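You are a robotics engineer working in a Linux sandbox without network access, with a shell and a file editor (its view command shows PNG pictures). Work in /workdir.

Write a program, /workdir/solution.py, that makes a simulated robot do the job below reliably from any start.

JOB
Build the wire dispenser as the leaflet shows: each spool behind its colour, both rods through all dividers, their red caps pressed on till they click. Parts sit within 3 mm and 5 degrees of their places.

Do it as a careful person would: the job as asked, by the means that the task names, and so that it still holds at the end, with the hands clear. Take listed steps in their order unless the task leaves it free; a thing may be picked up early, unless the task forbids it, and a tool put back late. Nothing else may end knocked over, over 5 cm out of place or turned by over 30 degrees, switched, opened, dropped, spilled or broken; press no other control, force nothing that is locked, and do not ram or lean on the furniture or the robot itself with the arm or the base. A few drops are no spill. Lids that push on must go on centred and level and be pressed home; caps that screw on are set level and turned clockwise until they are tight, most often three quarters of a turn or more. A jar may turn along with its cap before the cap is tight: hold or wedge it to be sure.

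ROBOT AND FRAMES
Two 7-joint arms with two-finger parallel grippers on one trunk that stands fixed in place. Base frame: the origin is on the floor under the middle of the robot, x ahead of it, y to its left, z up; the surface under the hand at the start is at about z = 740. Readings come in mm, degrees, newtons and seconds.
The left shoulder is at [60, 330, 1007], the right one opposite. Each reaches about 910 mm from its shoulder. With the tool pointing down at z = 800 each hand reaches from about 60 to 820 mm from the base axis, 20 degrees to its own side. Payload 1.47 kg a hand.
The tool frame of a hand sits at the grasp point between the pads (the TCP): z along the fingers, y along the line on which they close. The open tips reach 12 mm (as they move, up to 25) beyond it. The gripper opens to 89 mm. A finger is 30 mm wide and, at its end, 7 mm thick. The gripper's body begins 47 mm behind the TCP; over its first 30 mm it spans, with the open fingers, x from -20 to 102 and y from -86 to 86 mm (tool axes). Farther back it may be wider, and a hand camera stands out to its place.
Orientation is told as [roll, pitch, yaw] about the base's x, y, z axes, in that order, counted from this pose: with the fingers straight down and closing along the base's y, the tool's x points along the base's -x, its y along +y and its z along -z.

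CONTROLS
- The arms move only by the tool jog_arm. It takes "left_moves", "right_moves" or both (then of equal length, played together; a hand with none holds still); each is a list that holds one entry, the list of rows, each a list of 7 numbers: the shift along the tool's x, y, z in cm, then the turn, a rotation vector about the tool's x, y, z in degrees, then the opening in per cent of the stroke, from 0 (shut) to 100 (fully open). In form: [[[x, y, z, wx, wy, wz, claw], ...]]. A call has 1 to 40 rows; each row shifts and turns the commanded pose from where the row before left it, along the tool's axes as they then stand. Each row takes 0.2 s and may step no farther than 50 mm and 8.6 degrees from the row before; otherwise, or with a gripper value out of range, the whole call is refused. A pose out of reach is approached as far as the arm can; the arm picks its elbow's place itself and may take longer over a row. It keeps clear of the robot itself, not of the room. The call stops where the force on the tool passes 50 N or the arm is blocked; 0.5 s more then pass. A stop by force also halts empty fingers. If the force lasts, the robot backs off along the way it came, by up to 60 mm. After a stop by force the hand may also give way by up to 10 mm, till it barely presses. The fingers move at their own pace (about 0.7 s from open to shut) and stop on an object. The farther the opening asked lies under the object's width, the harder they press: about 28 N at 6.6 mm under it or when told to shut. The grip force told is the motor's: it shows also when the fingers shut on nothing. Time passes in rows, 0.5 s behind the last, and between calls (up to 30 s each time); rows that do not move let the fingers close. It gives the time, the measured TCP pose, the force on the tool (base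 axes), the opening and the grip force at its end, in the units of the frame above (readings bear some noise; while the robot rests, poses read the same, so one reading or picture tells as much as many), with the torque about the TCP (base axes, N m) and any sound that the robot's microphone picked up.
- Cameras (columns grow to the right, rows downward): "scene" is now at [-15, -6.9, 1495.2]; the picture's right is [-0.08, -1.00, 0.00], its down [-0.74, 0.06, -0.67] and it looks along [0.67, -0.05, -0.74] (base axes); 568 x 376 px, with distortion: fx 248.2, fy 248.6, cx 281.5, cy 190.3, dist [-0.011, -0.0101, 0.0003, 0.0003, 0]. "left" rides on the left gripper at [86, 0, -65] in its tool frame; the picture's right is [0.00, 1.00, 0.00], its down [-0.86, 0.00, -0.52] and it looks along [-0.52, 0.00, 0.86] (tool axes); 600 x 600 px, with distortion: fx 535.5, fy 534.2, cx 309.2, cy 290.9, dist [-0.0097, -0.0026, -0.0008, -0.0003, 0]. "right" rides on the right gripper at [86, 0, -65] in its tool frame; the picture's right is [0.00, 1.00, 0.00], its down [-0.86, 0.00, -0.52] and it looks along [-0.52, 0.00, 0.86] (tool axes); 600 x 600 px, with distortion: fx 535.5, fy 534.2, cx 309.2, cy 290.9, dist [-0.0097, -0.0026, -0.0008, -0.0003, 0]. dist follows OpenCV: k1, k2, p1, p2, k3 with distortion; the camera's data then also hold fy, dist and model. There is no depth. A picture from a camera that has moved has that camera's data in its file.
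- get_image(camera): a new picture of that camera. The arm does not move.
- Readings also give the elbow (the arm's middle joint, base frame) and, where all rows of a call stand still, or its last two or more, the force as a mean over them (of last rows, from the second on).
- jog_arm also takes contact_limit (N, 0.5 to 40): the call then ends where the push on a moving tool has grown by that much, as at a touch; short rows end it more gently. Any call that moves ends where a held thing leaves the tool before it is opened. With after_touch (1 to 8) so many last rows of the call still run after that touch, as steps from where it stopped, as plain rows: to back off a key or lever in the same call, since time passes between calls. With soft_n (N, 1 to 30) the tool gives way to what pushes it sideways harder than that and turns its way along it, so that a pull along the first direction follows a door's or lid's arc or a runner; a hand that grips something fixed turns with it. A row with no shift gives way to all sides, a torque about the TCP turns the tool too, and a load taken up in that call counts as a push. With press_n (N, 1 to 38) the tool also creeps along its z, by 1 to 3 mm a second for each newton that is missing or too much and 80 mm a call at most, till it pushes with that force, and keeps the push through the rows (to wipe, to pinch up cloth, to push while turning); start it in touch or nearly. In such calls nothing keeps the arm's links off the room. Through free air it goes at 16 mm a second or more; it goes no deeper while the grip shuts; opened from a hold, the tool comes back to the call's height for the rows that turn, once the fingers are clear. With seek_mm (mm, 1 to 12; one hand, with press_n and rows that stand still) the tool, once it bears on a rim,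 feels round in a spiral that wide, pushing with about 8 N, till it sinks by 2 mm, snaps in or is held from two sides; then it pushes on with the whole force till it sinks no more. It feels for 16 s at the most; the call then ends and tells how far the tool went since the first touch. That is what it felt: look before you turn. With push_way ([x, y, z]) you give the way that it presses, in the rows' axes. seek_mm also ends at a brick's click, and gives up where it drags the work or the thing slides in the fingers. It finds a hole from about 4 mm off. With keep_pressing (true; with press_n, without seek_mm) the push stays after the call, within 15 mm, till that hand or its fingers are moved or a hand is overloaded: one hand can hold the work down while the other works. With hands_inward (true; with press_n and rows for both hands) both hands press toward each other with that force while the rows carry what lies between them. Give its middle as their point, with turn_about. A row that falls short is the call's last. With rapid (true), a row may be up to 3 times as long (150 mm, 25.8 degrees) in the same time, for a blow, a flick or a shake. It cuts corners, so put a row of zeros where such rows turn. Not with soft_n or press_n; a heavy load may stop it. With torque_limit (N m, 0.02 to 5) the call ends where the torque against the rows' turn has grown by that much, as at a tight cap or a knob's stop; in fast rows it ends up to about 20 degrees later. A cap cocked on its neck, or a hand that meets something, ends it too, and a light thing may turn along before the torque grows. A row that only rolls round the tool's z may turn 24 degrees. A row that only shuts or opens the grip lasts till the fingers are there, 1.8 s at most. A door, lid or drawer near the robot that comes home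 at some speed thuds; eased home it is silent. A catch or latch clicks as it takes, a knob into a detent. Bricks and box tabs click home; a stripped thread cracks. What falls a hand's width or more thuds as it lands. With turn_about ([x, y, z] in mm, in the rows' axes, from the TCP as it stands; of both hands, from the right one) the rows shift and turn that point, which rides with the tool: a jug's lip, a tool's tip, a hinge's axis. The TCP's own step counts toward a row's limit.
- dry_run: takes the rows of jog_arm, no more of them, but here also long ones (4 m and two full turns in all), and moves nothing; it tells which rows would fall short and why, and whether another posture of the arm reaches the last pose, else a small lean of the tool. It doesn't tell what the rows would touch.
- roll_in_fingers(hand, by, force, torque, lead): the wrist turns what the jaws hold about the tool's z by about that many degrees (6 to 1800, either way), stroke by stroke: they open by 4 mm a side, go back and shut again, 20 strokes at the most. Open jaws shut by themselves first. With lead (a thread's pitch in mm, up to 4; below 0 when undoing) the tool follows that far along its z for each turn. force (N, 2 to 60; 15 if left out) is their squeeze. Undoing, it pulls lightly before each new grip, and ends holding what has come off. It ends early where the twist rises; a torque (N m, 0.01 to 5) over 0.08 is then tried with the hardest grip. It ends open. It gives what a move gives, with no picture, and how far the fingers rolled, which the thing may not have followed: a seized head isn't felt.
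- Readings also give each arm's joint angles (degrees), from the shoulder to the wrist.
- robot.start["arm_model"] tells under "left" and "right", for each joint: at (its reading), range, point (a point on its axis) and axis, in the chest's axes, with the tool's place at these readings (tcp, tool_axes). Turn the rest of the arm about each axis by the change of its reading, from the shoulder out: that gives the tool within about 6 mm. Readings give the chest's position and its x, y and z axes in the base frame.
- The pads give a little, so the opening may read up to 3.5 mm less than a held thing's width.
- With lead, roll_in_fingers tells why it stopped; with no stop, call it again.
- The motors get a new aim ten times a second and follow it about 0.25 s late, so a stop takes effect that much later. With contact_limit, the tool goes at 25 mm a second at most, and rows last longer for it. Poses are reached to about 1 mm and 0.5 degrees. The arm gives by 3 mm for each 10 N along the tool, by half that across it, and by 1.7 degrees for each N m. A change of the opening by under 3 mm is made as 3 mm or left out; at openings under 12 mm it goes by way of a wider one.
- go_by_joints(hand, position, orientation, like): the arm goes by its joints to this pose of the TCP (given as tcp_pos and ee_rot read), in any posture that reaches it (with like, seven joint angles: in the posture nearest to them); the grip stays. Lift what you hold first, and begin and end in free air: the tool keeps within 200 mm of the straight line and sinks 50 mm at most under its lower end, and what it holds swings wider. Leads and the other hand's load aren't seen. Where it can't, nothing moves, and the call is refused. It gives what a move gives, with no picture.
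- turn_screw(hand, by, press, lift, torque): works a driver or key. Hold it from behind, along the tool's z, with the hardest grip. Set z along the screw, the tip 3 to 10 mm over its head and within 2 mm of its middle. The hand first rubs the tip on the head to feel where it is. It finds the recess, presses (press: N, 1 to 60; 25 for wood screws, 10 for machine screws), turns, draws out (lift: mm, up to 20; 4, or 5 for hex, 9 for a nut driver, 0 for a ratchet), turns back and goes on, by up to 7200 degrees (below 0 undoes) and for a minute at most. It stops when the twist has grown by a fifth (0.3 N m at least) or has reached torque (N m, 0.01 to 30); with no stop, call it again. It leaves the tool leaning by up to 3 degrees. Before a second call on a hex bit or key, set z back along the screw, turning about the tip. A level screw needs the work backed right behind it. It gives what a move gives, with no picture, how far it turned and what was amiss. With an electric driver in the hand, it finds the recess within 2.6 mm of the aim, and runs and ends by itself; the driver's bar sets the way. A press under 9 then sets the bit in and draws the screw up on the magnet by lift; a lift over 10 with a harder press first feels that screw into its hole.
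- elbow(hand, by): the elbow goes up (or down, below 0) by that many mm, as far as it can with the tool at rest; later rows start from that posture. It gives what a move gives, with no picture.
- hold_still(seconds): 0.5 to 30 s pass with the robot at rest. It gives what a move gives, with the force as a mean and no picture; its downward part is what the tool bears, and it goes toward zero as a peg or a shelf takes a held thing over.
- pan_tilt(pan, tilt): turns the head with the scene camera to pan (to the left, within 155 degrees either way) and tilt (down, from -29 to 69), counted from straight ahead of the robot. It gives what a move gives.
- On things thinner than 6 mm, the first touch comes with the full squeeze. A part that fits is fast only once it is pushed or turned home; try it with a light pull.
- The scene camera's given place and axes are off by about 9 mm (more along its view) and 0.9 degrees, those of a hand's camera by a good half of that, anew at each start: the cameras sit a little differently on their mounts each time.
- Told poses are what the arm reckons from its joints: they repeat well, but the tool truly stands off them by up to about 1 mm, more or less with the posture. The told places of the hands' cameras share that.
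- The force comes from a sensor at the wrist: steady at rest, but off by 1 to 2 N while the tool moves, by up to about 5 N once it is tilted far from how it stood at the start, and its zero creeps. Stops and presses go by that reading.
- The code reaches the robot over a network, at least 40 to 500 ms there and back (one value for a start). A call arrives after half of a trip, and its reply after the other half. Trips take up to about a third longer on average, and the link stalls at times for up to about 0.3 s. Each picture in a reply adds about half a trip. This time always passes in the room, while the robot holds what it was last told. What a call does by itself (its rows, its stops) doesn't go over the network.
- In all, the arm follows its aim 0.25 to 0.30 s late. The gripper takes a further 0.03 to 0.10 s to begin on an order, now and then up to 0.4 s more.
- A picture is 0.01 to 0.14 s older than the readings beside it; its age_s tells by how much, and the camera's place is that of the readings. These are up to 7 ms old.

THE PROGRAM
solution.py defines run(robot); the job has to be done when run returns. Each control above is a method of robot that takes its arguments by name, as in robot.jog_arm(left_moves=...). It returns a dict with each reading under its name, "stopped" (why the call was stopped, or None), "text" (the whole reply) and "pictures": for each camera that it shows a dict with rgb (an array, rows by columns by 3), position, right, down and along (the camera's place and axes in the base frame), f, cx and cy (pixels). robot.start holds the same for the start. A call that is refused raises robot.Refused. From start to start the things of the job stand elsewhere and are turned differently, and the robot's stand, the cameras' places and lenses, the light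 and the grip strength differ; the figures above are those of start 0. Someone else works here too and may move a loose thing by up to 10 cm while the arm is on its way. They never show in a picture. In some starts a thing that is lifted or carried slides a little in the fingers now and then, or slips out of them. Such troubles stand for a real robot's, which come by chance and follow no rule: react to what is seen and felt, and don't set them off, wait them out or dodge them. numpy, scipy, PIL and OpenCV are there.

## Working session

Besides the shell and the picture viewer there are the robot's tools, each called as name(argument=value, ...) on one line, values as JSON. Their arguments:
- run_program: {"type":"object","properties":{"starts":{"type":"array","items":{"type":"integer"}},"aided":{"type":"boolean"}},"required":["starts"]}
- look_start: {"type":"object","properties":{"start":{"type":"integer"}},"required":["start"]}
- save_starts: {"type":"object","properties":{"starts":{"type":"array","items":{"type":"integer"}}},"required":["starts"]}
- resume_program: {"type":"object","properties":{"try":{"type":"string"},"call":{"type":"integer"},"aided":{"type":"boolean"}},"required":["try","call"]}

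Start 0 reads:
time_s: 0.0
left_tcp_pos: [386.2, 66.5, 1083.4]
left_ee_rot: [0.0, 0.0, 0.0]
left_ft_force: [0.0, 0.0, 0.0]
left_torque: [0.0, 0.0, 0.0]
left_opening: 88.8
left_grip_force: 0.2
left_joint angles: [40.0, -11.5, -0.9, 110.1, -0.2, 81.4, -140.9]
left_elbow: [55.0, 335.0, 1305.0]
right_tcp_pos: [580.0, -312.4, 997.2]
right_ee_rot: [0.0, -0.1, 0.0]
right_ft_force: [0.0, 0.0, 0.0]
right_torque: [0.0, 0.0, 0.0]
right_opening: 88.8
right_grip_force: 0.0
right_joint angles: [115.2, -44.9, -87.9, 98.4, -45.1, 85.5, -147.4]
right_elbow: [194.9, -494.1, 1216.0]
chest position: [0.1, -0.1, 1006.9]
chest axes: [[1.0, 0.0, 0.0], [0.0, 1.0, 0.0], [0.0, 0.0, 1.0]]
head pan, tilt: [-4.6, 48.1]
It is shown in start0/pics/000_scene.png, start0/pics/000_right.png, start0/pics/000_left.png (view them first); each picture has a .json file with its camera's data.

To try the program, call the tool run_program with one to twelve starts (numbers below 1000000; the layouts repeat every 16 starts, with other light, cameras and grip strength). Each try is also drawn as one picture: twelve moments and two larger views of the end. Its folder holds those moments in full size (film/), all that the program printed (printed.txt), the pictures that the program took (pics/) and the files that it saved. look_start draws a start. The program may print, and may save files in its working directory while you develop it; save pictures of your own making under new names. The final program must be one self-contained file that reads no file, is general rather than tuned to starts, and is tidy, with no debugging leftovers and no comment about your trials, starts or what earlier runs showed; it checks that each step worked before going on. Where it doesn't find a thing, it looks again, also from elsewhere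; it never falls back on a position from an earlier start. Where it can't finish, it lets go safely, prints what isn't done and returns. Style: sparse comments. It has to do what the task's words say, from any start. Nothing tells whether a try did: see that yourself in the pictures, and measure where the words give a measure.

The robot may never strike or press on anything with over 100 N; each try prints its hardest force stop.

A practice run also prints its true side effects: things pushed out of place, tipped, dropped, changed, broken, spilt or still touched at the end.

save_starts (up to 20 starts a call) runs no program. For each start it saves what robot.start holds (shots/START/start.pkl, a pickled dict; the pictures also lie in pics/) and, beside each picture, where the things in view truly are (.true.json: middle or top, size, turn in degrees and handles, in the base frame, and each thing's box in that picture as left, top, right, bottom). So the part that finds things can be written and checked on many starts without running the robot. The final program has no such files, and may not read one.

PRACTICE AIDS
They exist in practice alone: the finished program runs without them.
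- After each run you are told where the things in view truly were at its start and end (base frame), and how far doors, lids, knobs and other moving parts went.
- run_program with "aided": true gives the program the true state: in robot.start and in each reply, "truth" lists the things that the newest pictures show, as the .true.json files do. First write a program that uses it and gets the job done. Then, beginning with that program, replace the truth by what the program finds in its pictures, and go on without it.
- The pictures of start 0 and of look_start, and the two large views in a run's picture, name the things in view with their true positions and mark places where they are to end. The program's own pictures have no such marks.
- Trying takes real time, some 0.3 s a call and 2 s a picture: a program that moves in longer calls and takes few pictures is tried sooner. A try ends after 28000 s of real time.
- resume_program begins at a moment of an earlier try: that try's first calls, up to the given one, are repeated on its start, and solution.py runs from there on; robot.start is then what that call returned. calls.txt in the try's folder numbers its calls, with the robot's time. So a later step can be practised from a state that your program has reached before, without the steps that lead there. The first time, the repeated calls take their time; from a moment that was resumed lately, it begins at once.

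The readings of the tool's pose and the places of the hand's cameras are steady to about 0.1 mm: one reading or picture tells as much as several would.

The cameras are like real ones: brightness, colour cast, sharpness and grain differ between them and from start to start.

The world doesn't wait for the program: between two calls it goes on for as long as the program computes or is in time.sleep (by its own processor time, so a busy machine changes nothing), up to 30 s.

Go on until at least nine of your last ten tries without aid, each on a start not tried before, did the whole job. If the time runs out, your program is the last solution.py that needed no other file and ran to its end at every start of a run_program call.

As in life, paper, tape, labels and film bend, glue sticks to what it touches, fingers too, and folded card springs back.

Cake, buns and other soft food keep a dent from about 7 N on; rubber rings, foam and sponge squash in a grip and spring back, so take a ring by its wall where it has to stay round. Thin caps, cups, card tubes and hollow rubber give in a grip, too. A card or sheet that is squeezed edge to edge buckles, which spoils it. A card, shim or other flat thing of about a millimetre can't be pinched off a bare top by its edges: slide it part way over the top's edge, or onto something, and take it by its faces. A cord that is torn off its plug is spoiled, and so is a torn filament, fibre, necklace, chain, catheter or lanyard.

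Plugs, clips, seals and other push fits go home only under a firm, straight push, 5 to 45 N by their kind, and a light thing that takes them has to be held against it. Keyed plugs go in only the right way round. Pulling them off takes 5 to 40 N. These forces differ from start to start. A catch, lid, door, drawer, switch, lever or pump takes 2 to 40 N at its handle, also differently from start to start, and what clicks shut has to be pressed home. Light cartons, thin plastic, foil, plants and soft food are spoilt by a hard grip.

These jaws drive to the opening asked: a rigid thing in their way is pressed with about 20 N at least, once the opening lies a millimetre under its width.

```bash
cd /workdir; ls -laR . | head -50; for f in start0/pics/*.json; do echo $f; cat $f; echo; done; nproc; free -g; python3 -c "import cv2,scipy,numpy;print(cv2.__version__,scipy.__version__,numpy.__version__)"
```

```text
.:
total 16
drwxr-xr-x  4 agent agent 4096 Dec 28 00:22 .
drwxr-xr-x 22 root  root  4096 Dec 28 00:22 ..
drwxr-xr-x  2 agent agent 4096 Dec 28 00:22 pics
drwxr-xr-x  3 agent agent 4096 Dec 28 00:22 start0

./pics:
total 8
drwxr-xr-x 2 agent agent 4096 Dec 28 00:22 .
drwxr-xr-x 4 agent agent 4096 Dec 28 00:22 ..

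./start0:
total 12
drwxr-xr-x 3 agent agent 4096 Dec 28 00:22 .
drwxr-xr-x 4 agent agent 4096 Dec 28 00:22 ..
drwxr-xr-x 2 agent agent 4096 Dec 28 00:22 pics

./start0/pics:
total 1268
drwxr-xr-x 2 agent agent   4096 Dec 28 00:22 .
drwxr-xr-x 3 agent agent   4096 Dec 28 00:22 ..
-rw-r--r-- 1 agent agent    269 Jan  1  1970 000_left.json
-rw-r--r-- 1 agent agent 504710 Jan  1  1970 000_left.png
-rw-r--r-- 1 agent agent    273 Jan  1  1970 000_right.json
-rw-r--r-- 1 agent agent 502451 Jan  1  1970 000_right.png
-rw-r--r-- 1 agent agent    274 Jan  1  1970 000_scene.json
-rw-r--r-- 1 agent agent 266153 Jan  1  1970 000_scene.png
start0/pics/000_left.json
{"position": [299.8, 66.5, 1147.7], "right": [-0.0007, 1.0, 0.0003], "down": [0.856, 0.0004, 0.5168], "along": [0.5168, 0.0006, -0.856], "f": 535.5, "cx": 309.2, "cy": 290.9, "fy": 534.2, "dist": [-0.0097, -0.0026, -0.0008, -0.0003, 0], "model": "radial", "age_s": 0.1}
start0/pics/000_right.json
{"position": [493.7, -312.7, 1061.5], "right": [-0.0009, 1.0, 0.0013], "down": [0.8554, 0.0001, 0.518], "along": [0.518, 0.0015, -0.8554], "f": 535.5, "cx": 309.2, "cy": 290.9, "fy": 534.2, "dist": [-0.0097, -0.0026, -0.0008, -0.0003, 0], "model": "radial", "age_s": 0.101}
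start0/pics/000_scene.json
{"position": [-15.0, -6.9, 1495.2], "right": [-0.0797, -0.9968, 0.0], "down": [-0.7423, 0.0593, -0.6674], "along": [0.6653, -0.0532, -0.7447], "f": 248.2, "cx": 281.5, "cy": 190.3, "fy": 248.6, "dist": [-0.011, -0.0101, 0.0003, 0.0003, 0], "model": "radial", "age_s": 0.091}
2
               total        used        free      shared  buff/cache   available
Mem:               3           0           3           0           0           3
Swap:              0           0           0
4.12.0 1.16.1 2.3.5
```

View /workdir/start0/pics/000_scene.png

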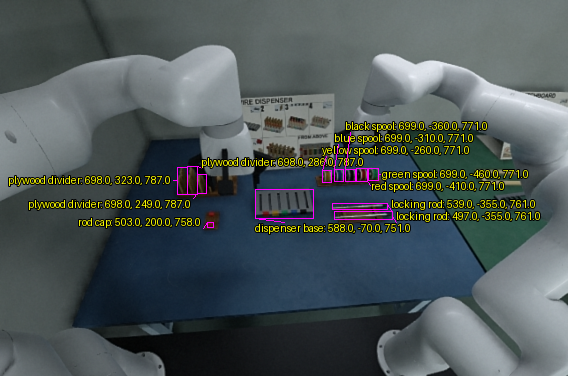

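View /workdir/start0/pics/000_right.png

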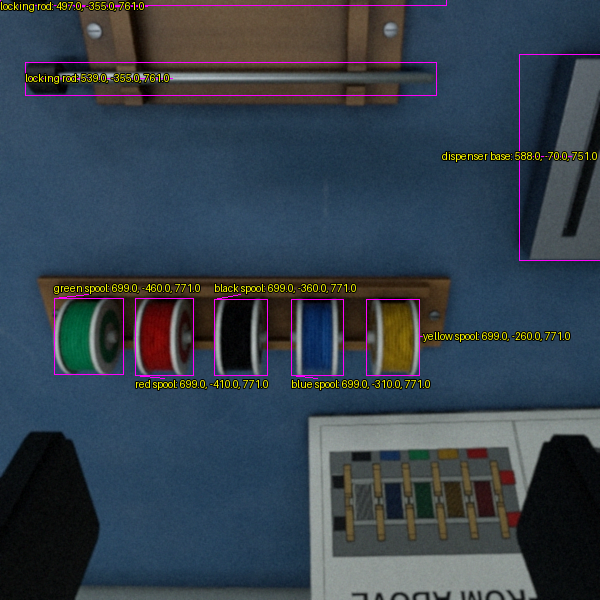

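View /workdir/start0/pics/000_left.png

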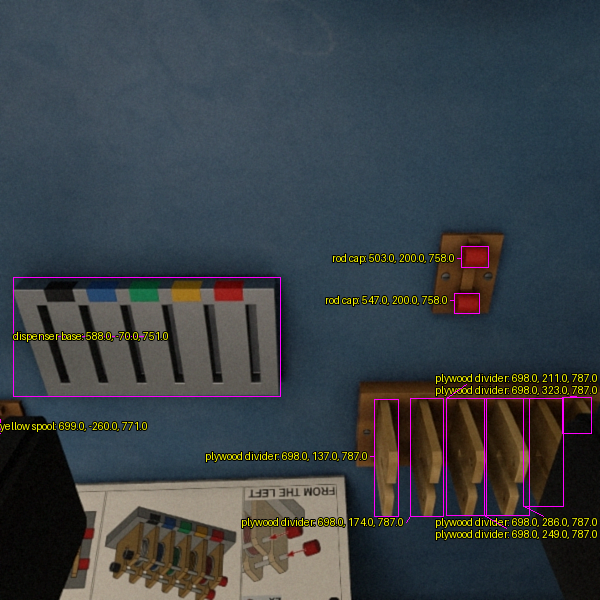

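save_starts(starts=[0,1,2,3,4,5,6,7,8,9,10,11,12,13,14,15])

```text
shots/0: start.pkl, pics/000_scene.true.json, pics/000_right.true.json, pics/000_left.true.json
shots/1: start.pkl, pics/000_scene.true.json, pics/000_right.true.json, pics/000_left.true.json
shots/2: start.pkl, pics/000_scene.true.json, pics/000_right.true.json, pics/000_left.true.json
shots/3: start.pkl, pics/000_scene.true.json, pics/000_right.true.json, pics/000_left.true.json
shots/4: start.pkl, pics/000_scene.true.json, pics/000_right.true.json, pics/000_left.true.json
shots/5: start.pkl, pics/000_scene.true.json, pics/000_right.true.json, pics/000_left.true.json
shots/6: start.pkl, pics/000_scene.true.json, pics/000_right.true.json, pics/000_left.true.json
shots/7: start.pkl, pics/000_scene.true.json, pics/000_right.true.json, pics/000_left.true.json
shots/8: start.pkl, pics/000_scene.true.json, pics/000_right.true.json, pics/000_left.true.json
shots/9: start.pkl, pics/000_scene.true.json, pics/000_right.true.json, pics/000_left.true.json
shots/10: start.pkl, pics/000_scene.true.json, pics/000_right.true.json, pics/000_left.true.json
shots/11: start.pkl, pics/000_scene.true.json, pics/000_right.true.json, pics/000_left.true.json
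shots/12: start.pkl, pics/000_scene.true.json, pics/000_right.true.json, pics/000_left.true.json
shots/13: start.pkl, pics/000_scene.true.json, pics/000_right.true.json, pics/000_left.true.json
shots/14: start.pkl, pics/000_scene.true.json, pics/000_right.true.json, pics/000_left.true.json
shots/15: start.pkl, pics/000_scene.true.json, pics/000_right.true.json, pics/000_left.true.json
```

look_start(start=1)

```text
time_s: 0.0
left_tcp_pos: [439.5, 144.1, 1055.9]
left_ee_rot: [0.0, 0.0, 0.0]
left_ft_force: [0.0, 0.0, 0.0]
left_torque: [0.0, 0.0, 0.0]
left_opening: 88.8
left_grip_force: 0.1
left_joint angles: [42.0, -11.4, -14.3, 114.0, -2.8, 77.0, -151.4]
left_elbow: [63.0, 345.0, 1304.1]
right_tcp_pos: [386.7, -254.1, 1059.4]
right_ee_rot: [0.0, 0.0, 0.1]
right_ft_force: [0.0, 0.0, 0.0]
right_torque: [0.0, 0.0, 0.0]
right_opening: 88.8
right_grip_force: 0.0
right_joint angles: [73.6, -42.7, -42.1, 126.5, -27.1, 88.1, -139.1]
right_elbow: [46.0, -503.0, 1248.9]
chest position: [-0.0, -0.2, 1006.7]
chest axes: [[1.0, 0.0004, 0.0], [-0.0004, 1.0, 0.0], [0.0, 0.0, 1.0]]
head pan, tilt: [-5.8, 50.1]
pictures: runs/002_start1/pics/000_scene.png, runs/002_start1/pics/000_right.png, runs/002_start1/pics/000_left.png
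```

```bash
cd /workdir; cat shots/0/pics/000_scene.true.json; echo; cat shots/0/pics/000_left.true.json; echo; python3 -c "
import pickle
d=pickle.load(open('shots/0/start.pkl','rb'))
for k,v in d.items():
    if k=='pictures':
        for c,p in v.items(): print(c,{a:(b.shape if hasattr(b,'shape') else b) for a,b in p.items()})
    else: print(k,repr(v))
"
```

```text
{"time_s": 0.0, "things": [{"name": "plywood divider", "centre": [698.0, 323.0, 787.0], "size": [8.0, 84.0, 82.0], "yaw": -90.0, "tilt": 0, "foot_top_z": [746.0, 828.0], "box": [177, 167, 187, 194]}, {"name": "plywood divider", "centre": [698.0, 286.0, 787.0], "size": [8.0, 84.0, 82.0], "yaw": -90.0, "tilt": 0, "foot_top_z": [746.0, 828.0], "box": [187, 166, 197, 194]}, {"name": "plywood divider", "centre": [698.0, 249.0, 787.0], "size": [8.0, 84.0, 82.0], "yaw": -90.0, "tilt": 0, "foot_top_z": [746.0, 828.0], "box": [197, 174, 206, 193]}, {"name": "plywood divider", "centre": [698.0, 211.0, 787.0], "size": [8.0, 84.0, 82.0], "yaw": -90.0, "tilt": 0, "foot_top_z": [746.0, 828.0]}, {"name": "plywood divider", "centre": [698.0, 174.0, 787.0], "size": [8.0, 84.0, 82.0], "yaw": -90.0, "tilt": 0, "foot_top_z": [746.0, 828.0]}, {"name": "plywood divider", "centre": [698.0, 137.0, 787.0], "size": [8.0, 84.0, 82.0], "yaw": -90.0, "tilt": 0, "foot_top_z": [746.0, 828.0]}, {"name": "red spool", "centre": [699.0, -410.0, 771.0], "size": [50.0, 50.0, 34.0], "yaw": 180.0, "tilt": 90, "foot_top_z": [745.0, 797.0], "box": [356, 168, 367, 181]}, {"name": "yellow spool", "centre": [699.0, -260.0, 771.0], "size": [50.0, 50.0, 34.0], "yaw": -180.0, "tilt": 90, "foot_top_z": [745.0, 797.0], "box": [322, 170, 331, 182]}, {"name": "green spool", "centre": [699.0, -460.0, 771.0], "size": [50.0, 50.0, 34.0], "yaw": -180.0, "tilt":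 90, "foot_top_z": [745.0, 797.0], "box": [368, 168, 378, 180]}, {"name": "blue spool", "centre": [699.0, -310.0, 771.0], "size": [50.0, 50.0, 34.0], "yaw": -180.0, "tilt": 90, "foot_top_z": [745.0, 797.0], "box": [334, 169, 343, 181]}, {"name": "black spool", "centre": [699.0, -360.0, 771.0], "size": [50.0, 50.0, 34.0], "yaw": 180.0, "tilt": 90, "foot_top_z": [745.0, 797.0], "box": [345, 169, 355, 181]}, {"name": "locking rod", "centre": [497.0, -355.0, 761.0], "size": [16.0, 16.0, 212.0], "yaw": 0.0, "tilt": 90, "foot_top_z": [751.0, 771.0], "box": [334, 211, 392, 219]}, {"name": "locking rod", "centre": [539.0, -355.0, 761.0], "size": [16.0, 16.0, 212.0], "yaw": -180.0, "tilt": 90, "foot_top_z": [751.0, 771.0], "box": [332, 203, 387, 209]}, {"name": "rod cap", "centre": [503.0, 200.0, 758.0], "size": [16.0, 16.0, 17.0], "yaw": -173.0, "tilt": 87, "foot_top_z": [747.0, 768.0], "box": [207, 222, 213, 227]}, {"name": "rod cap", "centre": [547.0, 200.0, 758.0], "size": [16.0, 16.0, 17.0], "yaw": -173.0, "tilt": 87, "foot_top_z": [747.0, 768.0]}, {"name": "dispenser base", "centre": [588.0, -70.0, 751.0], "size": [216.0, 116.0, 22.0], "yaw": -90.0, "tilt": 0, "foot_top_z": [740.0, 762.0], "box": [255, 189, 313, 218]}]}
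{"time_s": 0.0, "things": [{"name": "plywood divider", "centre": [698.0, 323.0, 787.0], "size": [8.0, 84.0, 82.0], "yaw": -90.0, "tilt": 0, "foot_top_z": [746.0, 828.0], "box": [562, 397, 591, 433]}, {"name": "plywood divider", "centre": [698.0, 286.0, 787.0], "size": [8.0, 84.0, 82.0], "yaw": -90.0, "tilt": 0, "foot_top_z": [746.0, 828.0], "box": [523, 398, 563, 506]}, {"name": "plywood divider", "centre": [698.0, 249.0, 787.0], "size": [8.0, 84.0, 82.0], "yaw": -90.0, "tilt": 0, "foot_top_z": [746.0, 828.0], "box": [484, 398, 529, 515]}, {"name": "plywood divider", "centre": [698.0, 211.0, 787.0], "size": [8.0, 84.0, 82.0], "yaw": -90.0, "tilt": 0, "foot_top_z": [746.0, 828.0], "box": [446, 398, 486, 515]}, {"name": "plywood divider", "centre": [698.0, 174.0, 787.0], "size": [8.0, 84.0, 82.0], "yaw": -90.0, "tilt": 0, "foot_top_z": [746.0, 828.0], "box": [410, 398, 443, 516]}, {"name": "plywood divider", "centre": [698.0, 137.0, 787.0], "size": [8.0, 84.0, 82.0], "yaw": -90.0, "tilt": 0, "foot_top_z": [746.0, 828.0], "box": [374, 399, 398, 516]}, {"name": "red spool", "centre": [699.0, -410.0, 771.0], "size": [50.0, 50.0, 34.0], "yaw": 180.0, "tilt": 90, "foot_top_z": [745.0, 797.0]}, {"name": "yellow spool", "centre": [699.0, -260.0, 771.0], "size": [50.0, 50.0, 34.0], "yaw": -180.0, "tilt": 90, "foot_top_z": [745.0, 797.0], "box": [-5, 419, 0, 433]}, {"name": "green spool", "centre": [699.0, -460.0, 771.0], "size": [50.0, 50.0, 34.0], "yaw": -180.0, "tilt": 90, "foot_top_z": [745.0, 797.0]}, {"name": "blue spool", "centre": [699.0, -310.0, 771.0], "size": [50.0, 50.0, 34.0], "yaw": -180.0, "tilt": 90, "foot_top_z": [745.0, 797.0]}, {"name": "black spool", "centre": [699.0, -360.0, 771.0], "size": [50.0, 50.0, 34.0], "yaw": 180.0, "tilt": 90, "foot_top_z": [745.0, 797.0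]}, {"name": "locking rod", "centre": [497.0, -355.0, 761.0], "size": [16.0, 16.0, 212.0], "yaw": 0.0, "tilt": 90, "foot_top_z": [751.0, 771.0]}, {"name": "locking rod", "centre": [539.0, -355.0, 761.0], "size": [16.0, 16.0, 212.0], "yaw": -180.0, "tilt": 90, "foot_top_z": [751.0, 771.0]}, {"name": "rod cap", "centre": [503.0, 200.0, 758.0], "size": [16.0, 16.0, 17.0], "yaw": -173.0, "tilt": 87, "foot_top_z": [747.0, 768.0], "box": [461, 246, 488, 267]}, {"name": "rod cap", "centre": [547.0, 200.0, 758.0], "size": [16.0, 16.0, 17.0], "yaw": -173.0, "tilt": 87, "foot_top_z": [747.0, 768.0], "box": [454, 293, 479, 313]}, {"name": "dispenser base", "centre": [588.0, -70.0, 751.0], "size": [216.0, 116.0, 22.0], "yaw": -90.0, "tilt": 0, "foot_top_z": [740.0, 762.0], "box": [13, 277, 280, 396]}]}
stopped None
text 'time_s: 0.0\nleft_tcp_pos: [386.2, 66.5, 1083.4]\nleft_ee_rot: [0.0, 0.0, 0.0]\nleft_ft_force: [0.0, 0.0, 0.0]\nleft_torque: [0.0, 0.0, 0.0]\nleft_opening: 88.8\nleft_grip_force: 0.2\nleft_joint angles: [40.0, -11.5, -0.9, 110.1, -0.2, 81.4, -140.9]\nleft_elbow: [55.0, 335.0, 1305.0]\nright_tcp_pos: [580.0, -312.4, 997.2]\nright_ee_rot: [0.0, -0.1, 0.0]\nright_ft_force: [0.0, 0.0, 0.0]\nright_torque: [0.0, 0.0, 0.0]\nright_opening: 88.8\nright_grip_force: 0.0\nright_joint angles: [115.2, -44.9, -87.9, 98.4, -45.1, 85.5, -147.4]\nright_elbow: [194.9, -494.1, 1216.0]\nchest position: [0.1, -0.1, 1006.9]\nchest axes: [[1.0, 0.0, 0.0], [0.0, 1.0, 0.0], [0.0, 0.0, 1.0]]\nhead pan, tilt: [-4.6, 48.1]'
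time_s 0.0
left_tcp_pos [386.2, 66.5, 1083.4]
left_ee_rot [0.0, 0.0, 0.0]
left_ft_force [0.0, 0.0, 0.0]
left_torque [0.0, 0.0, 0.0]
left_opening 88.8
left_grip_force 0.2
left_joint angles [40.0, -11.5, -0.9, 110.1, -0.2, 81.4, -140.9]
left_elbow [55.0, 335.0, 1305.0]
right_tcp_pos [580.0, -312.4, 997.2]
right_ee_rot [0.0, -0.1, 0.0]
right_ft_force [0.0, 0.0, 0.0]
right_torque [0.0, 0.0, 0.0]
right_opening 88.8
right_grip_force 0.0
right_joint angles [115.2, -44.9, -87.9, 98.4, -45.1, 85.5, -147.4]
right_elbow [194.9, -494.1, 1216.0]
chest position [0.1, -0.1, 1006.9]
chest axes [[1.0, 0.0, 0.0], [0.0, 1.0, 0.0], [0.0, 0.0, 1.0]]
head pan, tilt [-4.6, 48.1]
scene {'position': (3,), 'right': (3,), 'down': (3,), 'along': (3,), 'f': 248.2, 'cx': 281.5, 'cy': 190.3, 'fy': 248.6, 'dist': (5,), 'model': 'radial', 'age_s': 0.091, 'rgb': (376, 568, 3)}
right {'position': (3,), 'right': (3,), 'down': (3,), 'along': (3,), 'f': 535.5, 'cx': 309.2, 'cy': 290.9, 'fy': 534.2, 'dist': (5,), 'model': 'radial', 'age_s': 0.101, 'rgb': (600, 600, 3)}
left {'position': (3,), 'right': (3,), 'down': (3,), 'along': (3,), 'f': 535.5, 'cx': 309.2, 'cy': 290.9, 'fy': 534.2, 'dist': (5,), 'model': 'radial', 'age_s': 0.1, 'rgb': (600, 600, 3)}
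arm_model {'left': {'at': [40.0, -11.5, -0.93, 110.09, -0.2, 81.41, -140.86], 'range': [[-175.0, 175.0], [-116.0, 118.0], [-175.0, 175.0], [-3.0, 181.0], [-175.0, 175.0], [-95.0, 178.0], [-175.0, 175.0]], 'point': [[60.0, 330.0, 0.0], [60.0, 330.0, 0.0], [15.3, 367.5, 287.1], [55.2, 335.1, 297.6], [327.1, 114.4, 323.0], [327.1, 114.4, 323.0], [386.1, 66.5, 226.1]], 'axis': [[0.0, 0.0, -1.0], [0.6428, 0.7661, 0.0], [0.1527, -0.1281, -0.9799], [0.6304, 0.7762, -0.0032], [-0.7672, 0.6237, 0.1494], [0.6308, 0.7759, 0.0002], [-0.0001, -0.0001, 1.0]], 'slides': [False, False, False, False, False, False, False], 'tcp': [386.1, 66.5, 76.3], 'tool_axes': [[-1.0, -0.0005, -0.0001], [-0.0005, 1.0, 0.0001], [0.0001, 0.0001, -1.0]]}, 'right': {'at': [115.17, -44.92, -87.87, 98.37, -45.05, 85.48, -147.44], 'range': [[-175.0, 175.0], [-116.0, 118.0], [-175.0, 175.0], [-3.0, 181.0], [-175.0, 175.0], [-95.0, 178.0], [-175.0, 175.0]], 'point': [[60.0, -330.0, 0.0], [60.0, -330.0, 0.0], [148.0, -517.3, 207.5], [194.9, -493.7, 208.8], [515.7, -353.6, 237.0], [515.7, -353.6, 237.0], [579.8, -312.6, 140.1]], 'axis': [[0.0, 0.0, 1.0], [-0.905, -0.4254, 0.0], [0.3004, -0.6391, 0.7081], [-0.3346, 0.6246, 0.7057], [0.8399, 0.5372, -0.0771], [-0.5388, 0.8424, 0.0], [0.0014, 0.0009, -1.0]], 'slides': [False, False, False, False, False, False, False], 'tcp': [580.1, -312.5, -9.7], 'tool_axes': [[-1.0, -0.0007, -0.0014], [-0.0007, 1.0, 0.0009], [0.0014, 0.0009, -1.0]]}}
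```

View /workdir/runs/002_start1/pics/000_scene.png

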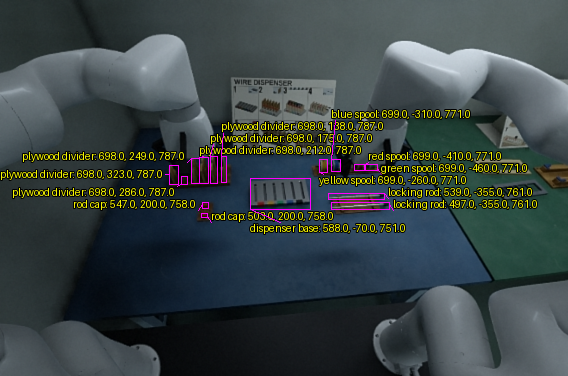

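```bash
cd /workdir; python3 -c "
import json,glob,pickle
for s in range(16):
    seen={}
    for c in ['scene','left','right']:
        for t in json.load(open(f'shots/{s}/pics/000_{c}.true.json'))['things']:
            seen[(t['name'],tuple(t['centre']))]=t
    d=pickle.load(open(f'shots/{s}/start.pkl','rb'))
    print('==',s,d['left_tcp_pos'],d['right_tcp_pos'],d['head pan, tilt'],d['chest position'], d['left_ee_rot'], d['right_ee_rot'])
    by={}
    for (n,c),t in sorted(seen.items()):
        by.setdefault(n,[]).append((tuple(int(x) for x in c),int(t['yaw']),t['tilt'],t['size']))
    for n,v in by.items(): print('  ',n,v[0][3],[x[:3] for x in v])
"
python3 -c "
import cv2,numpy as np
ims=[cv2.imread(f'shots/{s}/pics/000_scene.png')[70:290,120:480] for s in range(16)]
cv2.imwrite('pics/all_scene.png',np.vstack([np.hstack(ims[i*4:i*4+4]) for i in range(4)]))
"
```

```text
== 0 [386.2, 66.5, 1083.4] [580.0, -312.4, 997.2] [-4.6, 48.1] [0.1, -0.1, 1006.9] [0.0, 0.0, 0.0] [0.0, -0.1, 0.0]
   black spool [50.0, 50.0, 34.0] [((699, -360, 771), 180, 90)]
   blue spool [50.0, 50.0, 34.0] [((699, -310, 771), -180, 90)]
   dispenser base [216.0, 116.0, 22.0] [((588, -70, 751), -90, 0)]
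   green spool [50.0, 50.0, 34.0] [((699, -460, 771), -180, 90)]
   locking rod [16.0, 16.0, 212.0] [((497, -355, 761), 0, 90), ((539, -355, 761), -180, 90)]
   plywood divider [8.0, 84.0, 82.0] [((698, 137, 787), -90, 0), ((698, 174, 787), -90, 0), ((698, 211, 787), -90, 0), ((698, 249, 787), -90, 0), ((698, 286, 787), -90, 0), ((698, 323, 787), -90, 0)]
   red spool [50.0, 50.0, 34.0] [((699, -410, 771), 180, 90)]
   rod cap [16.0, 16.0, 17.0] [((503, 200, 758), -173, 87), ((547, 200, 758), -173, 87)]
   yellow spool [50.0, 50.0, 34.0] [((699, -260, 771), -180, 90)]
== 1 [439.5, 144.1, 1055.9] [386.7, -254.1, 1059.4] [-5.8, 50.1] [-0.0, -0.2, 1006.7] [0.0, 0.0, 0.0] [0.0, 0.0, 0.1]
   black spool [50.0, 50.0, 34.0] [((699, -360, 771), -180, 90)]
   blue spool [50.0, 50.0, 34.0] [((699, -310, 771), -180, 90)]
   dispenser base [216.0, 116.0, 22.0] [((588, -70, 751), -90, 0)]
   green spool [50.0, 50.0, 34.0] [((699, -460, 771), -180, 90)]
   locking rod [16.0, 16.0, 212.0] [((497, -355, 761), 0, 90), ((539, -355, 761), -180, 90)]
   plywood divider [8.0, 84.0, 82.0] [((698, 138, 787), -90, 0), ((698, 175, 787), -90, 0), ((698, 212, 787), -90, 0), ((698, 249, 787), -90, 0), ((698, 286, 787), -90, 0), ((698, 323, 787), -90, 0)]
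   red spool [50.0, 50.0, 34.0] [((699, -410, 771), -180, 90)]
   rod cap [16.0, 16.0, 17.0] [((503, 200, 758), -173, 87), ((547, 200, 758), -173, 87)]
   yellow spool [50.0, 50.0, 34.0] [((699, -260, 771), -180, 90)]
== 2 [437.6, 150.4, 1035.7] [408.9, -217.0, 1055.5] [-3.4, 48.6] [-0.1, -0.0, 1007.1] [0.0, 0.0, -0.1] [0.0, 0.0, 0.1]
   black spool [50.0, 50.0, 34.0] [((699, -360, 771), -180, 90)]
   blue spool [50.0, 50.0, 34.0] [((699, -310, 771), -180, 90)]
   dispenser base [216.0, 116.0, 22.0] [((588, -70, 751), -90, 0)]
   green spool [50.0, 50.0, 34.0] [((699, -460, 771), -180, 90)]
   locking rod [16.0, 16.0, 212.0] [((497, -355, 761), 0, 90), ((539, -355, 761), -180, 90)]
   plywood divider [8.0, 84.0, 82.0] [((698, 138, 787), -90, 0), ((698, 175, 787), -90, 0), ((698, 212, 787), -90, 0), ((698, 249, 787), -90, 0), ((698, 286, 787), -90, 0), ((698, 323, 787), -90, 0)]
   red spool [50.0, 50.0, 34.0] [((699, -410, 771), -180, 90)]
   rod cap [16.0, 16.0, 17.0] [((503, 200, 758), -173, 87), ((547, 200, 758), -173, 87)]
   yellow spool [50.0, 50.0, 34.0] [((699, -260, 771), -180, 90)]
== 3 [445.9, 124.3, 998.7] [330.1, -625.8, 1036.4] [-5.3, 48.5] [0.0, -0.1, 1006.9] [-0.1, -0.1, 0.1] [0.0, 0.0, 0.0]
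   black spool [50.0, 50.0, 34.0] [((749, -310, 771), -180, 90)]
   blue spool [50.0, 50.0, 34.0] [((749, -260, 771), -180, 90)]
   dispenser base [216.0, 116.0, 22.0] [((638, -20, 751), -90, 0)]
   green spool [50.0, 50.0, 34.0] [((749, -410, 771), -180, 90)]
   locking rod [16.0, 16.0, 212.0] [((547, -305, 761), 0, 90), ((589, -305, 761), -180, 90)]
   plywood divider [8.0, 84.0, 82.0] [((748, 188, 787), -90, 0), ((748, 225, 787), -90, 0), ((748, 262, 787), -90, 0), ((748, 299, 787), -90, 0), ((748, 336, 787), -90, 0), ((748, 373, 787), -90, 0)]
   red spool [50.0, 50.0, 34.0] [((749, -360, 771), -180, 90)]
   rod cap [16.0, 16.0, 17.0] [((553, 250, 758), -173, 87), ((597, 250, 758), -173, 87)]
   yellow spool [50.0, 50.0, 34.0] [((749, -210, 771), -180, 90)]
== 4 [276.8, 528.1, 1079.5] [538.8, -269.4, 1005.8] [8.3, 42.4] [0.0, -0.1, 1007.2] [0.0, 0.0, 0.0] [0.0, 0.0, 0.0]
   black spool [50.0, 50.0, 34.0] [((699, -260, 771), -180, 90)]
   blue spool [50.0, 50.0, 34.0] [((699, -210, 771), -180, 90)]
   dispenser base [216.0, 116.0, 22.0] [((588, 30, 751), -90, 0)]
   green spool [50.0, 50.0, 34.0] [((699, -360, 771), -180, 90)]
   locking rod [16.0, 16.0, 212.0] [((497, -255, 761), 0, 90), ((539, -255, 761), -180, 90)]
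   plywood divider [8.0, 84.0, 82.0] [((698, 238, 787), -90, 0), ((698, 275, 787), -90, 0), ((698, 312, 787), -90, 0), ((698, 349, 787), -90, 0), ((698, 386, 787), -90, 0), ((698, 423, 787), -90, 0)]
   red spool [50.0, 50.0, 34.0] [((699, -310, 771), -180, 90)]
   rod cap [16.0, 16.0, 17.0] [((503, 300, 758), -173, 87), ((547, 300, 758), -173, 87)]
   yellow spool [50.0, 50.0, 34.0] [((699, -160, 771), -180, 90)]
== 5 [276.9, 528.1, 1031.8] [349.9, -606.1, 1032.2] [-9.5, 47.0] [0.1, -0.1, 1006.9] [0.0, 0.0, 0.1] [0.0, 0.0, 0.0]
   black spool [50.0, 50.0, 34.0] [((699, -260, 771), -180, 90)]
   blue spool [50.0, 50.0, 34.0] [((699, -210, 771), -180, 90)]
   green spool [50.0, 50.0, 34.0] [((699, -360, 771), -180, 90)]
   locking rod [16.0, 16.0, 212.0] [((497, -255, 761), 0, 90), ((539, -255, 761), -180, 90)]
   plywood divider [8.0, 84.0, 82.0] [((698, 238, 787), -90, 0), ((698, 275, 787), -90, 0), ((698, 312, 787), -90, 0), ((698, 349, 787), -90, 0), ((698, 386, 787), -90, 0), ((698, 423, 787), -90, 0)]
   red spool [50.0, 50.0, 34.0] [((699, -310, 771), -180, 90)]
   rod cap [16.0, 16.0, 17.0] [((503, 300, 758), -173, 87), ((547, 300, 758), -173, 87)]
   yellow spool [50.0, 50.0, 34.0] [((699, -160, 771), -180, 90)]
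== 6 [276.3, 528.6, 1056.7] [435.2, -158.5, 1067.3] [0.5, 48.6] [-0.0, 0.1, 1006.8] [0.2, 0.1, 0.0] [0.1, -0.2, -0.1]
   black spool [50.0, 50.0, 34.0] [((699, -260, 771), -180, 90)]
   blue spool [50.0, 50.0, 34.0] [((699, -210, 771), -180, 90)]
   dispenser base [216.0, 116.0, 22.0] [((588, 30, 751), -90, 0)]
   green spool [50.0, 50.0, 34.0] [((699, -360, 771), -180, 90)]
   locking rod [16.0, 16.0, 212.0] [((497, -255, 761), 0, 90), ((539, -255, 761), -180, 90)]
   plywood divider [8.0, 84.0, 82.0] [((698, 238, 787), -90, 0), ((698, 275, 787), -90, 0), ((698, 312, 787), -90, 0), ((698, 349, 787), -90, 0), ((698, 386, 787), -90, 0), ((698, 423, 787), -90, 0)]
   red spool [50.0, 50.0, 34.0] [((699, -310, 771), -180, 90)]
   rod cap [16.0, 16.0, 17.0] [((503, 300, 758), -173, 87), ((547, 300, 758), -173, 87)]
   yellow spool [50.0, 50.0, 34.0] [((699, -160, 771), -180, 90)]
== 7 [451.2, 102.2, 1033.0] [565.4, -268.6, 999.8] [1.2, 49.9] [0.1, 0.1, 1006.9] [0.0, 0.0, 0.0] [0.0, 0.0, 0.0]
   black spool [50.0, 50.0, 34.0] [((699, -310, 771), -180, 90)]
   blue spool [50.0, 50.0, 34.0] [((699, -260, 771), -180, 90)]
   dispenser base [216.0, 116.0, 22.0] [((588, -20, 751), -90, 0)]
   green spool [50.0, 50.0, 34.0] [((699, -410, 771), -180, 90)]
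   locking rod [16.0, 16.0, 212.0] [((497, -305, 761), 0, 90), ((539, -305, 761), -180, 90)]
   plywood divider [8.0, 84.0, 82.0] [((698, 188, 787), -90, 0), ((698, 225, 787), -90, 0), ((698, 262, 787), -90, 0), ((698, 299, 787), -90, 0), ((698, 336, 787), -90, 0), ((698, 373, 787), -90, 0)]
   red spool [50.0, 50.0, 34.0] [((699, -360, 771), -180, 90)]
   rod cap [16.0, 16.0, 17.0] [((503, 250, 758), -173, 87), ((547, 250, 758), -173, 87)]
   yellow spool [50.0, 50.0, 34.0] [((699, -210, 771), -180, 90)]
== 8 [479.1, 103.5, 981.9] [410.3, -214.5, 1022.0] [-2.8, 49.0] [0.2, 0.0, 1006.8] [0.0, 0.0, 0.0] [0.0, 0.0, 0.0]
   black spool [50.0, 50.0, 34.0] [((699, -360, 771), -180, 90)]
   blue spool [50.0, 50.0, 34.0] [((699, -310, 771), -180, 90)]
   dispenser base [216.0, 116.0, 22.0] [((588, -70, 751), -90, 0)]
   locking rod [16.0, 16.0, 212.0] [((497, -355, 761), 0, 90), ((539, -355, 761), -180, 90)]
   plywood divider [8.0, 84.0, 82.0] [((698, 138, 787), -90, 0), ((698, 175, 787), -90, 0), ((698, 212, 787), -90, 0), ((698, 249, 787), -90, 0), ((698, 286, 787), -90, 0), ((698, 323, 787), -90, 0)]
   red spool [50.0, 50.0, 34.0] [((699, -410, 771), -180, 90)]
   rod cap [16.0, 16.0, 17.0] [((503, 200, 758), -173, 87), ((547, 200, 758), -173, 87)]
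   yellow spool [50.0, 50.0, 34.0] [((699, -260, 771), -180, 90)]
== 9 [455.0, 84.1, 1042.0] [389.4, -250.0, 1091.4] [-6.7, 49.7] [-0.0, 0.0, 1007.0] [0.0, -0.1, -0.1] [-0.1, -0.1, -0.1]
   black spool [50.0, 50.0, 34.0] [((699, -360, 771), -180, 90)]
   blue spool [50.0, 50.0, 34.0] [((699, -310, 771), -180, 90)]
   dispenser base [216.0, 116.0, 22.0] [((588, -70, 751), -90, 0)]
   green spool [50.0, 50.0, 34.0] [((699, -460, 771), -180, 90)]
   locking rod [16.0, 16.0, 212.0] [((497, -355, 761), 0, 90), ((539, -355, 761), -180, 90)]
   plywood divider [8.0, 84.0, 82.0] [((698, 138, 787), -90, 0), ((698, 175, 787), -90, 0), ((698, 212, 787), -90, 0), ((698, 249, 787), -90, 0), ((698, 286, 787), -90, 0), ((698, 323, 787), -90, 0)]
   red spool [50.0, 50.0, 34.0] [((699, -410, 771), -180, 90)]
   rod cap [16.0, 16.0, 17.0] [((503, 200, 758), -173, 87), ((547, 200, 758), -173, 87)]
   yellow spool [50.0, 50.0, 34.0] [((699, -260, 771), -180, 90)]
== 10 [449.2, 113.5, 1036.7] [445.1, -320.2, 1027.2] [-8.1, 50.3] [-0.1, 0.1, 1007.1] [0.0, -0.1, 0.0] [0.1, 0.0, 0.1]
   black spool [50.0, 50.0, 34.0] [((699, -360, 771), -180, 90)]
   blue spool [50.0, 50.0, 34.0] [((699, -310, 771), -180, 90)]
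   dispenser base [216.0, 116.0, 22.0] [((588, -70, 751), -90, 0)]
   green spool [50.0, 50.0, 34.0] [((699, -460, 771), -180, 90)]
   locking rod [16.0, 16.0, 212.0] [((497, -355, 761), 0, 90), ((539, -355, 761), -180, 90)]
   plywood divider [8.0, 84.0, 82.0] [((698, 138, 787), -90, 0), ((698, 175, 787), -90, 0), ((698, 212, 787), -90, 0), ((698, 249, 787), -90, 0), ((698, 286, 787), -90, 0), ((698, 323, 787), -90, 0)]
   red spool [50.0, 50.0, 34.0] [((699, -410, 771), -180, 90)]
   rod cap [16.0, 16.0, 17.0] [((503, 200, 758), -173, 87), ((547, 200, 758), -173, 87)]
   yellow spool [50.0, 50.0, 34.0] [((699, -260, 771), -180, 90)]
== 11 [454.4, 88.8, 1004.8] [391.9, -246.3, 1090.4] [-5.4, 48.1] [-0.1, -0.1, 1007.0] [0.0, 0.0, 0.0] [0.0, 0.0, 0.0]
   black spool [50.0, 50.0, 34.0] [((699, -410, 771), -180, 90)]
   blue spool [50.0, 50.0, 34.0] [((699, -360, 771), -180, 90)]
   dispenser base [216.0, 116.0, 22.0] [((588, -120, 751), -90, 0)]
   green spool [50.0, 50.0, 34.0] [((699, -510, 771), -180, 90)]
   locking rod [16.0, 16.0, 212.0] [((497, -405, 761), 0, 90), ((539, -405, 761), -180, 90)]
   plywood divider [8.0, 84.0, 82.0] [((698, 88, 787), -90, 0), ((698, 125, 787), -90, 0), ((698, 162, 787), -90, 0), ((698, 199, 787), -90, 0), ((698, 236, 787), -90, 0), ((698, 273, 787), -90, 0)]
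   red spool [50.0, 50.0, 34.0] [((699, -460, 771), -180, 90)]
   rod cap [16.0, 16.0, 17.0] [((503, 150, 758), -173, 87), ((547, 150, 758), -173, 87)]
   yellow spool [50.0, 50.0, 34.0] [((699, -310, 771), -180, 90)]
== 12 [448.8, 113.3, 1006.4] [370.2, -326.7, 1091.5] [-7.1, 49.2] [-0.2, 0.1, 1006.7] [0.0, 0.0, 0.1] [0.1, 0.1, -0.1]
   black spool [50.0, 50.0, 34.0] [((699, -410, 771), -180, 90)]
   blue spool [50.0, 50.0, 34.0] [((699, -360, 771), -180, 90)]
   dispenser base [216.0, 116.0, 22.0] [((588, -120, 751), -90, 0)]
   green spool [50.0, 50.0, 34.0] [((699, -510, 771), -180, 90)]
   locking rod [16.0, 16.0, 212.0] [((497, -405, 761), 0, 90), ((539, -405, 761), -180, 90)]
   plywood divider [8.0, 84.0, 82.0] [((698, 88, 787), -90, 0), ((698, 125, 787), -90, 0), ((698, 162, 787), -90, 0), ((698, 199, 787), -90, 0), ((698, 236, 787), -90, 0), ((698, 273, 787), -90, 0)]
   red spool [50.0, 50.0, 34.0] [((699, -460, 771), -180, 90)]
   rod cap [16.0, 16.0, 17.0] [((503, 150, 758), -173, 87), ((547, 150, 758), -173, 87)]
   yellow spool [50.0, 50.0, 34.0] [((699, -310, 771), -180, 90)]
== 13 [276.6, 528.4, 1027.9] [582.9, -301.3, 1003.0] [5.0, 54.1] [-0.0, 0.1, 1007.0] [0.0, 0.0, 0.0] [0.0, 0.0, 0.0]
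   black spool [50.0, 50.0, 34.0] [((699, -260, 771), -180, 90)]
   blue spool [50.0, 50.0, 34.0] [((699, -210, 771), -180, 90)]
   dispenser base [216.0, 116.0, 22.0] [((588, 30, 751), -90, 0)]
   green spool [50.0, 50.0, 34.0] [((699, -360, 771), -180, 90)]
   locking rod [16.0, 16.0, 212.0] [((497, -255, 761), 0, 90), ((539, -255, 761), -180, 90)]
   plywood divider [8.0, 84.0, 82.0] [((698, 238, 787), -90, 0), ((698, 275, 787), -90, 0), ((698, 312, 787), -90, 0), ((698, 349, 787), -90, 0), ((698, 386, 787), -90, 0), ((698, 423, 787), -90, 0)]
   red spool [50.0, 50.0, 34.0] [((699, -310, 771), -180, 90)]
   rod cap [16.0, 16.0, 17.0] [((503, 300, 758), -173, 87), ((547, 300, 758), -173, 87)]
   yellow spool [50.0, 50.0, 34.0] [((699, -160, 771), -180, 90)]
== 14 [276.6, 528.3, 1038.0] [435.4, -157.5, 1070.1] [-4.4, 50.5] [-0.1, -0.2, 1006.9] [-0.1, 0.0, 0.1] [0.0, -0.1, 0.0]
   black spool [50.0, 50.0, 34.0] [((699, -260, 771), -180, 90)]
   blue spool [50.0, 50.0, 34.0] [((699, -210, 771), -180, 90)]
   dispenser base [216.0, 116.0, 22.0] [((588, 30, 751), -90, 0)]
   green spool [50.0, 50.0, 34.0] [((699, -360, 771), -180, 90)]
   locking rod [16.0, 16.0, 212.0] [((497, -255, 761), 0, 90), ((539, -255, 761), -180, 90)]
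   plywood divider [8.0, 84.0, 82.0] [((698, 238, 787), -90, 0), ((698, 275, 787), -90, 0), ((698, 312, 787), -90, 0), ((698, 349, 787), -90, 0), ((698, 386, 787), -90, 0), ((698, 423, 787), -90, 0)]
   red spool [50.0, 50.0, 34.0] [((699, -310, 771), -180, 90)]
   rod cap [16.0, 16.0, 17.0] [((503, 300, 758), -173, 87), ((547, 300, 758), -173, 87)]
   yellow spool [50.0, 50.0, 34.0] [((699, -160, 771), -180, 90)]
== 15 [276.8, 528.2, 1048.6] [350.7, -605.9, 1085.8] [-1.7, 41.7] [-0.3, -0.1, 1007.1] [0.0, 0.0, 0.0] [0.1, -0.2, 0.0]
   black spool [50.0, 50.0, 34.0] [((699, -260, 771), -180, 90)]
   blue spool [50.0, 50.0, 34.0] [((699, -210, 771), -180, 90)]
   green spool [50.0, 50.0, 34.0] [((699, -360, 771), -180, 90)]
   locking rod [16.0, 16.0, 212.0] [((497, -255, 761), 0, 90), ((539, -255, 761), -180, 90)]
   plywood divider [8.0, 84.0, 82.0] [((698, 238, 787), -90, 0), ((698, 275, 787), -90, 0), ((698, 312, 787), -90, 0), ((698, 349, 787), -90, 0), ((698, 386, 787), -90, 0), ((698, 423, 787), -90, 0)]
   red spool [50.0, 50.0, 34.0] [((699, -310, 771), -180, 90)]
   rod cap [16.0, 16.0, 17.0] [((503, 300, 758), -173, 87)]
   yellow spool [50.0, 50.0, 34.0] [((699, -160, 771), -180, 90)]
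```

View /workdir/pics/all_scene.png

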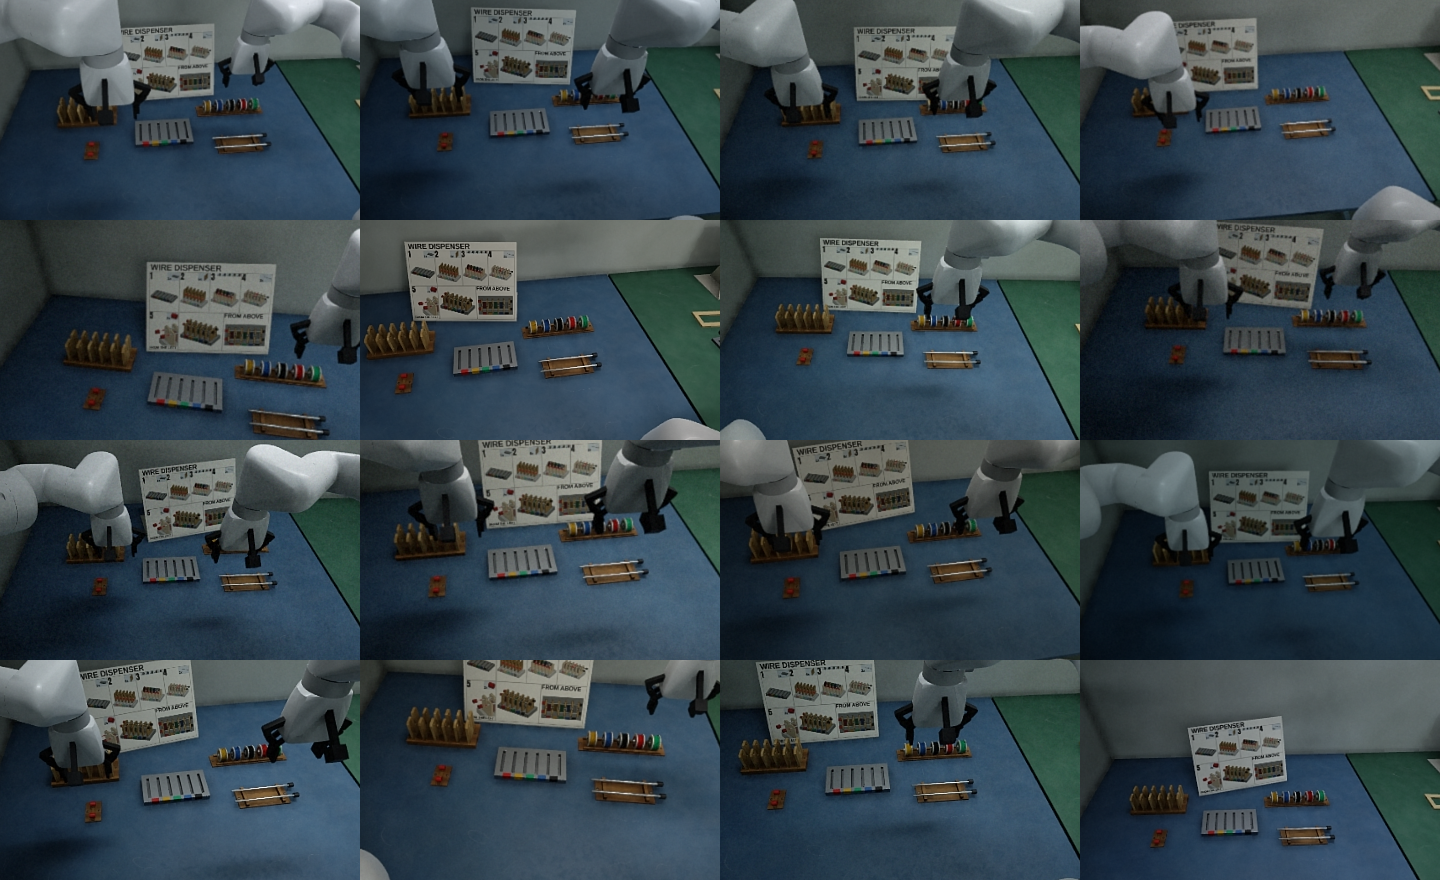

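```bash
mkdir -p /workdir/dev; cd /workdir; cat > dev/base.py <<'EOF'
import numpy as np
import cv2
from scipy.spatial.transform import Rotation as Rot

R0 = np.diag([-1.0, 1.0, -1.0])

def rpy(r=0, p=0, y=0):
    return Rot.from_euler('xyz', [r, p, y], degrees=True).as_matrix() @ R0

class Bot:
    def __init__(self, robot):
        self.r = robot
        self.last = robot.start
        self.claw = {h: min(100, robot.start[h + '_opening'] / 0.888) for h in ('left', 'right')}

    def pose(self, h):
        return np.array(self.last[h + '_tcp_pos'], float), rpy(*self.last[h + '_ee_rot'])

    def rows(self, h, pts, step=40, astep=8, n=None):
        p, R = self.pose(h)
        out = []
        for q, Q, c in pts:
            q = p if q is None else np.array(q, float)
            Q = R if Q is None else Q
            if c is not None: self.claw[h] = c
            rv = Rot.from_matrix(R.T @ Q).as_rotvec()
            k = max(1, int(np.ceil(np.linalg.norm(q - p) / step)), int(np.ceil(np.degrees(np.linalg.norm(rv)) / astep)))
            d = (q - p) / k
            dR = Rot.from_rotvec(rv / k).as_matrix()
            for i in range(k):
                out.append([*(R.T @ d / 10), *np.degrees(rv / k), self.claw[h]])
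                R = R @ dR
            p = q
        return [[float(x) for x in r] for r in out]

    def go(self, h, p=None, R=None, c=None, step=40, via=(), **kw):
        rows = self.rows(h, list(via) + [(p, R, c)], step)
        for i in range(0, len(rows), 40):
            self.last = self.r.jog_arm(**{h + '_moves': [rows[i:i + 40]]}, **kw)
            if self.last['stopped']: break
        L = self.last
        print(h, 'go', None if p is None else np.round(p, 1), '->', L[h + '_tcp_pos'], L[h + '_ee_rot'], 'F', L[h + '_ft_force'], 'T', L[h+'_torque'], 'op', L[h + '_opening'], L[h+'_grip_force'], 't', L['time_s'], L['stopped'])
        return L

    def look(self, cam):
        return self.r.get_image(camera=cam)
EOF
cat > dev/e1.py <<'EOF'

def run(robot):
    b = Bot(robot)
    print(robot.start['truth'] if 'truth' in robot.start else None)
    L = b.go('right', [450, -400, 1000], rpy())
    print(L['text']); print(L.keys())
    b.go('left', [560, 60, 980], rpy(0, -45, 0)); L = b.look('left'); print(L['text']); print(L.keys())
    b.go('left', [700, 70, 950], rpy(0, -45, 0)); b.look('left')
    b.go('left', [700, -70, 950], rpy(0, -45, 0)); b.look('left')
    b.go('left', [700, 70, 870], rpy(0, -45, 0)); b.look('left')
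    b.go('left', [700, -70, 870], rpy(0, -45, 0)); b.look('left')
    b.go('left', [560, -70, 860], rpy(0, 0, 0)); b.look('left')
    b.go('left', [560, 60, 900], rpy(0, 0, 0))
    b.go('left', [660, 230, 890], rpy(0, 0, 0)); b.look('left')
    b.go('left', [680, 90, 850], rpy(0, 0, 90)); b.look('left')
    b.go('left', [520, 200, 830], rpy(0, 0, 0)); b.look('left')
    b.go('left', [520, 200, 800], rpy(0, 0, 90)); b.look('left')
    b.go('right', [510, -355, 860], rpy(0, 0, 0)); b.look('right')
    b.go('right', [690, -360, 860], rpy(0, 0, 0)); b.look('right')
    b.go('right', [690, -260, 830], rpy(0, 0, 0)); b.look('right')
EOF
cat dev/base.py dev/e1.py > solution.py
```

```text
(no output)
```

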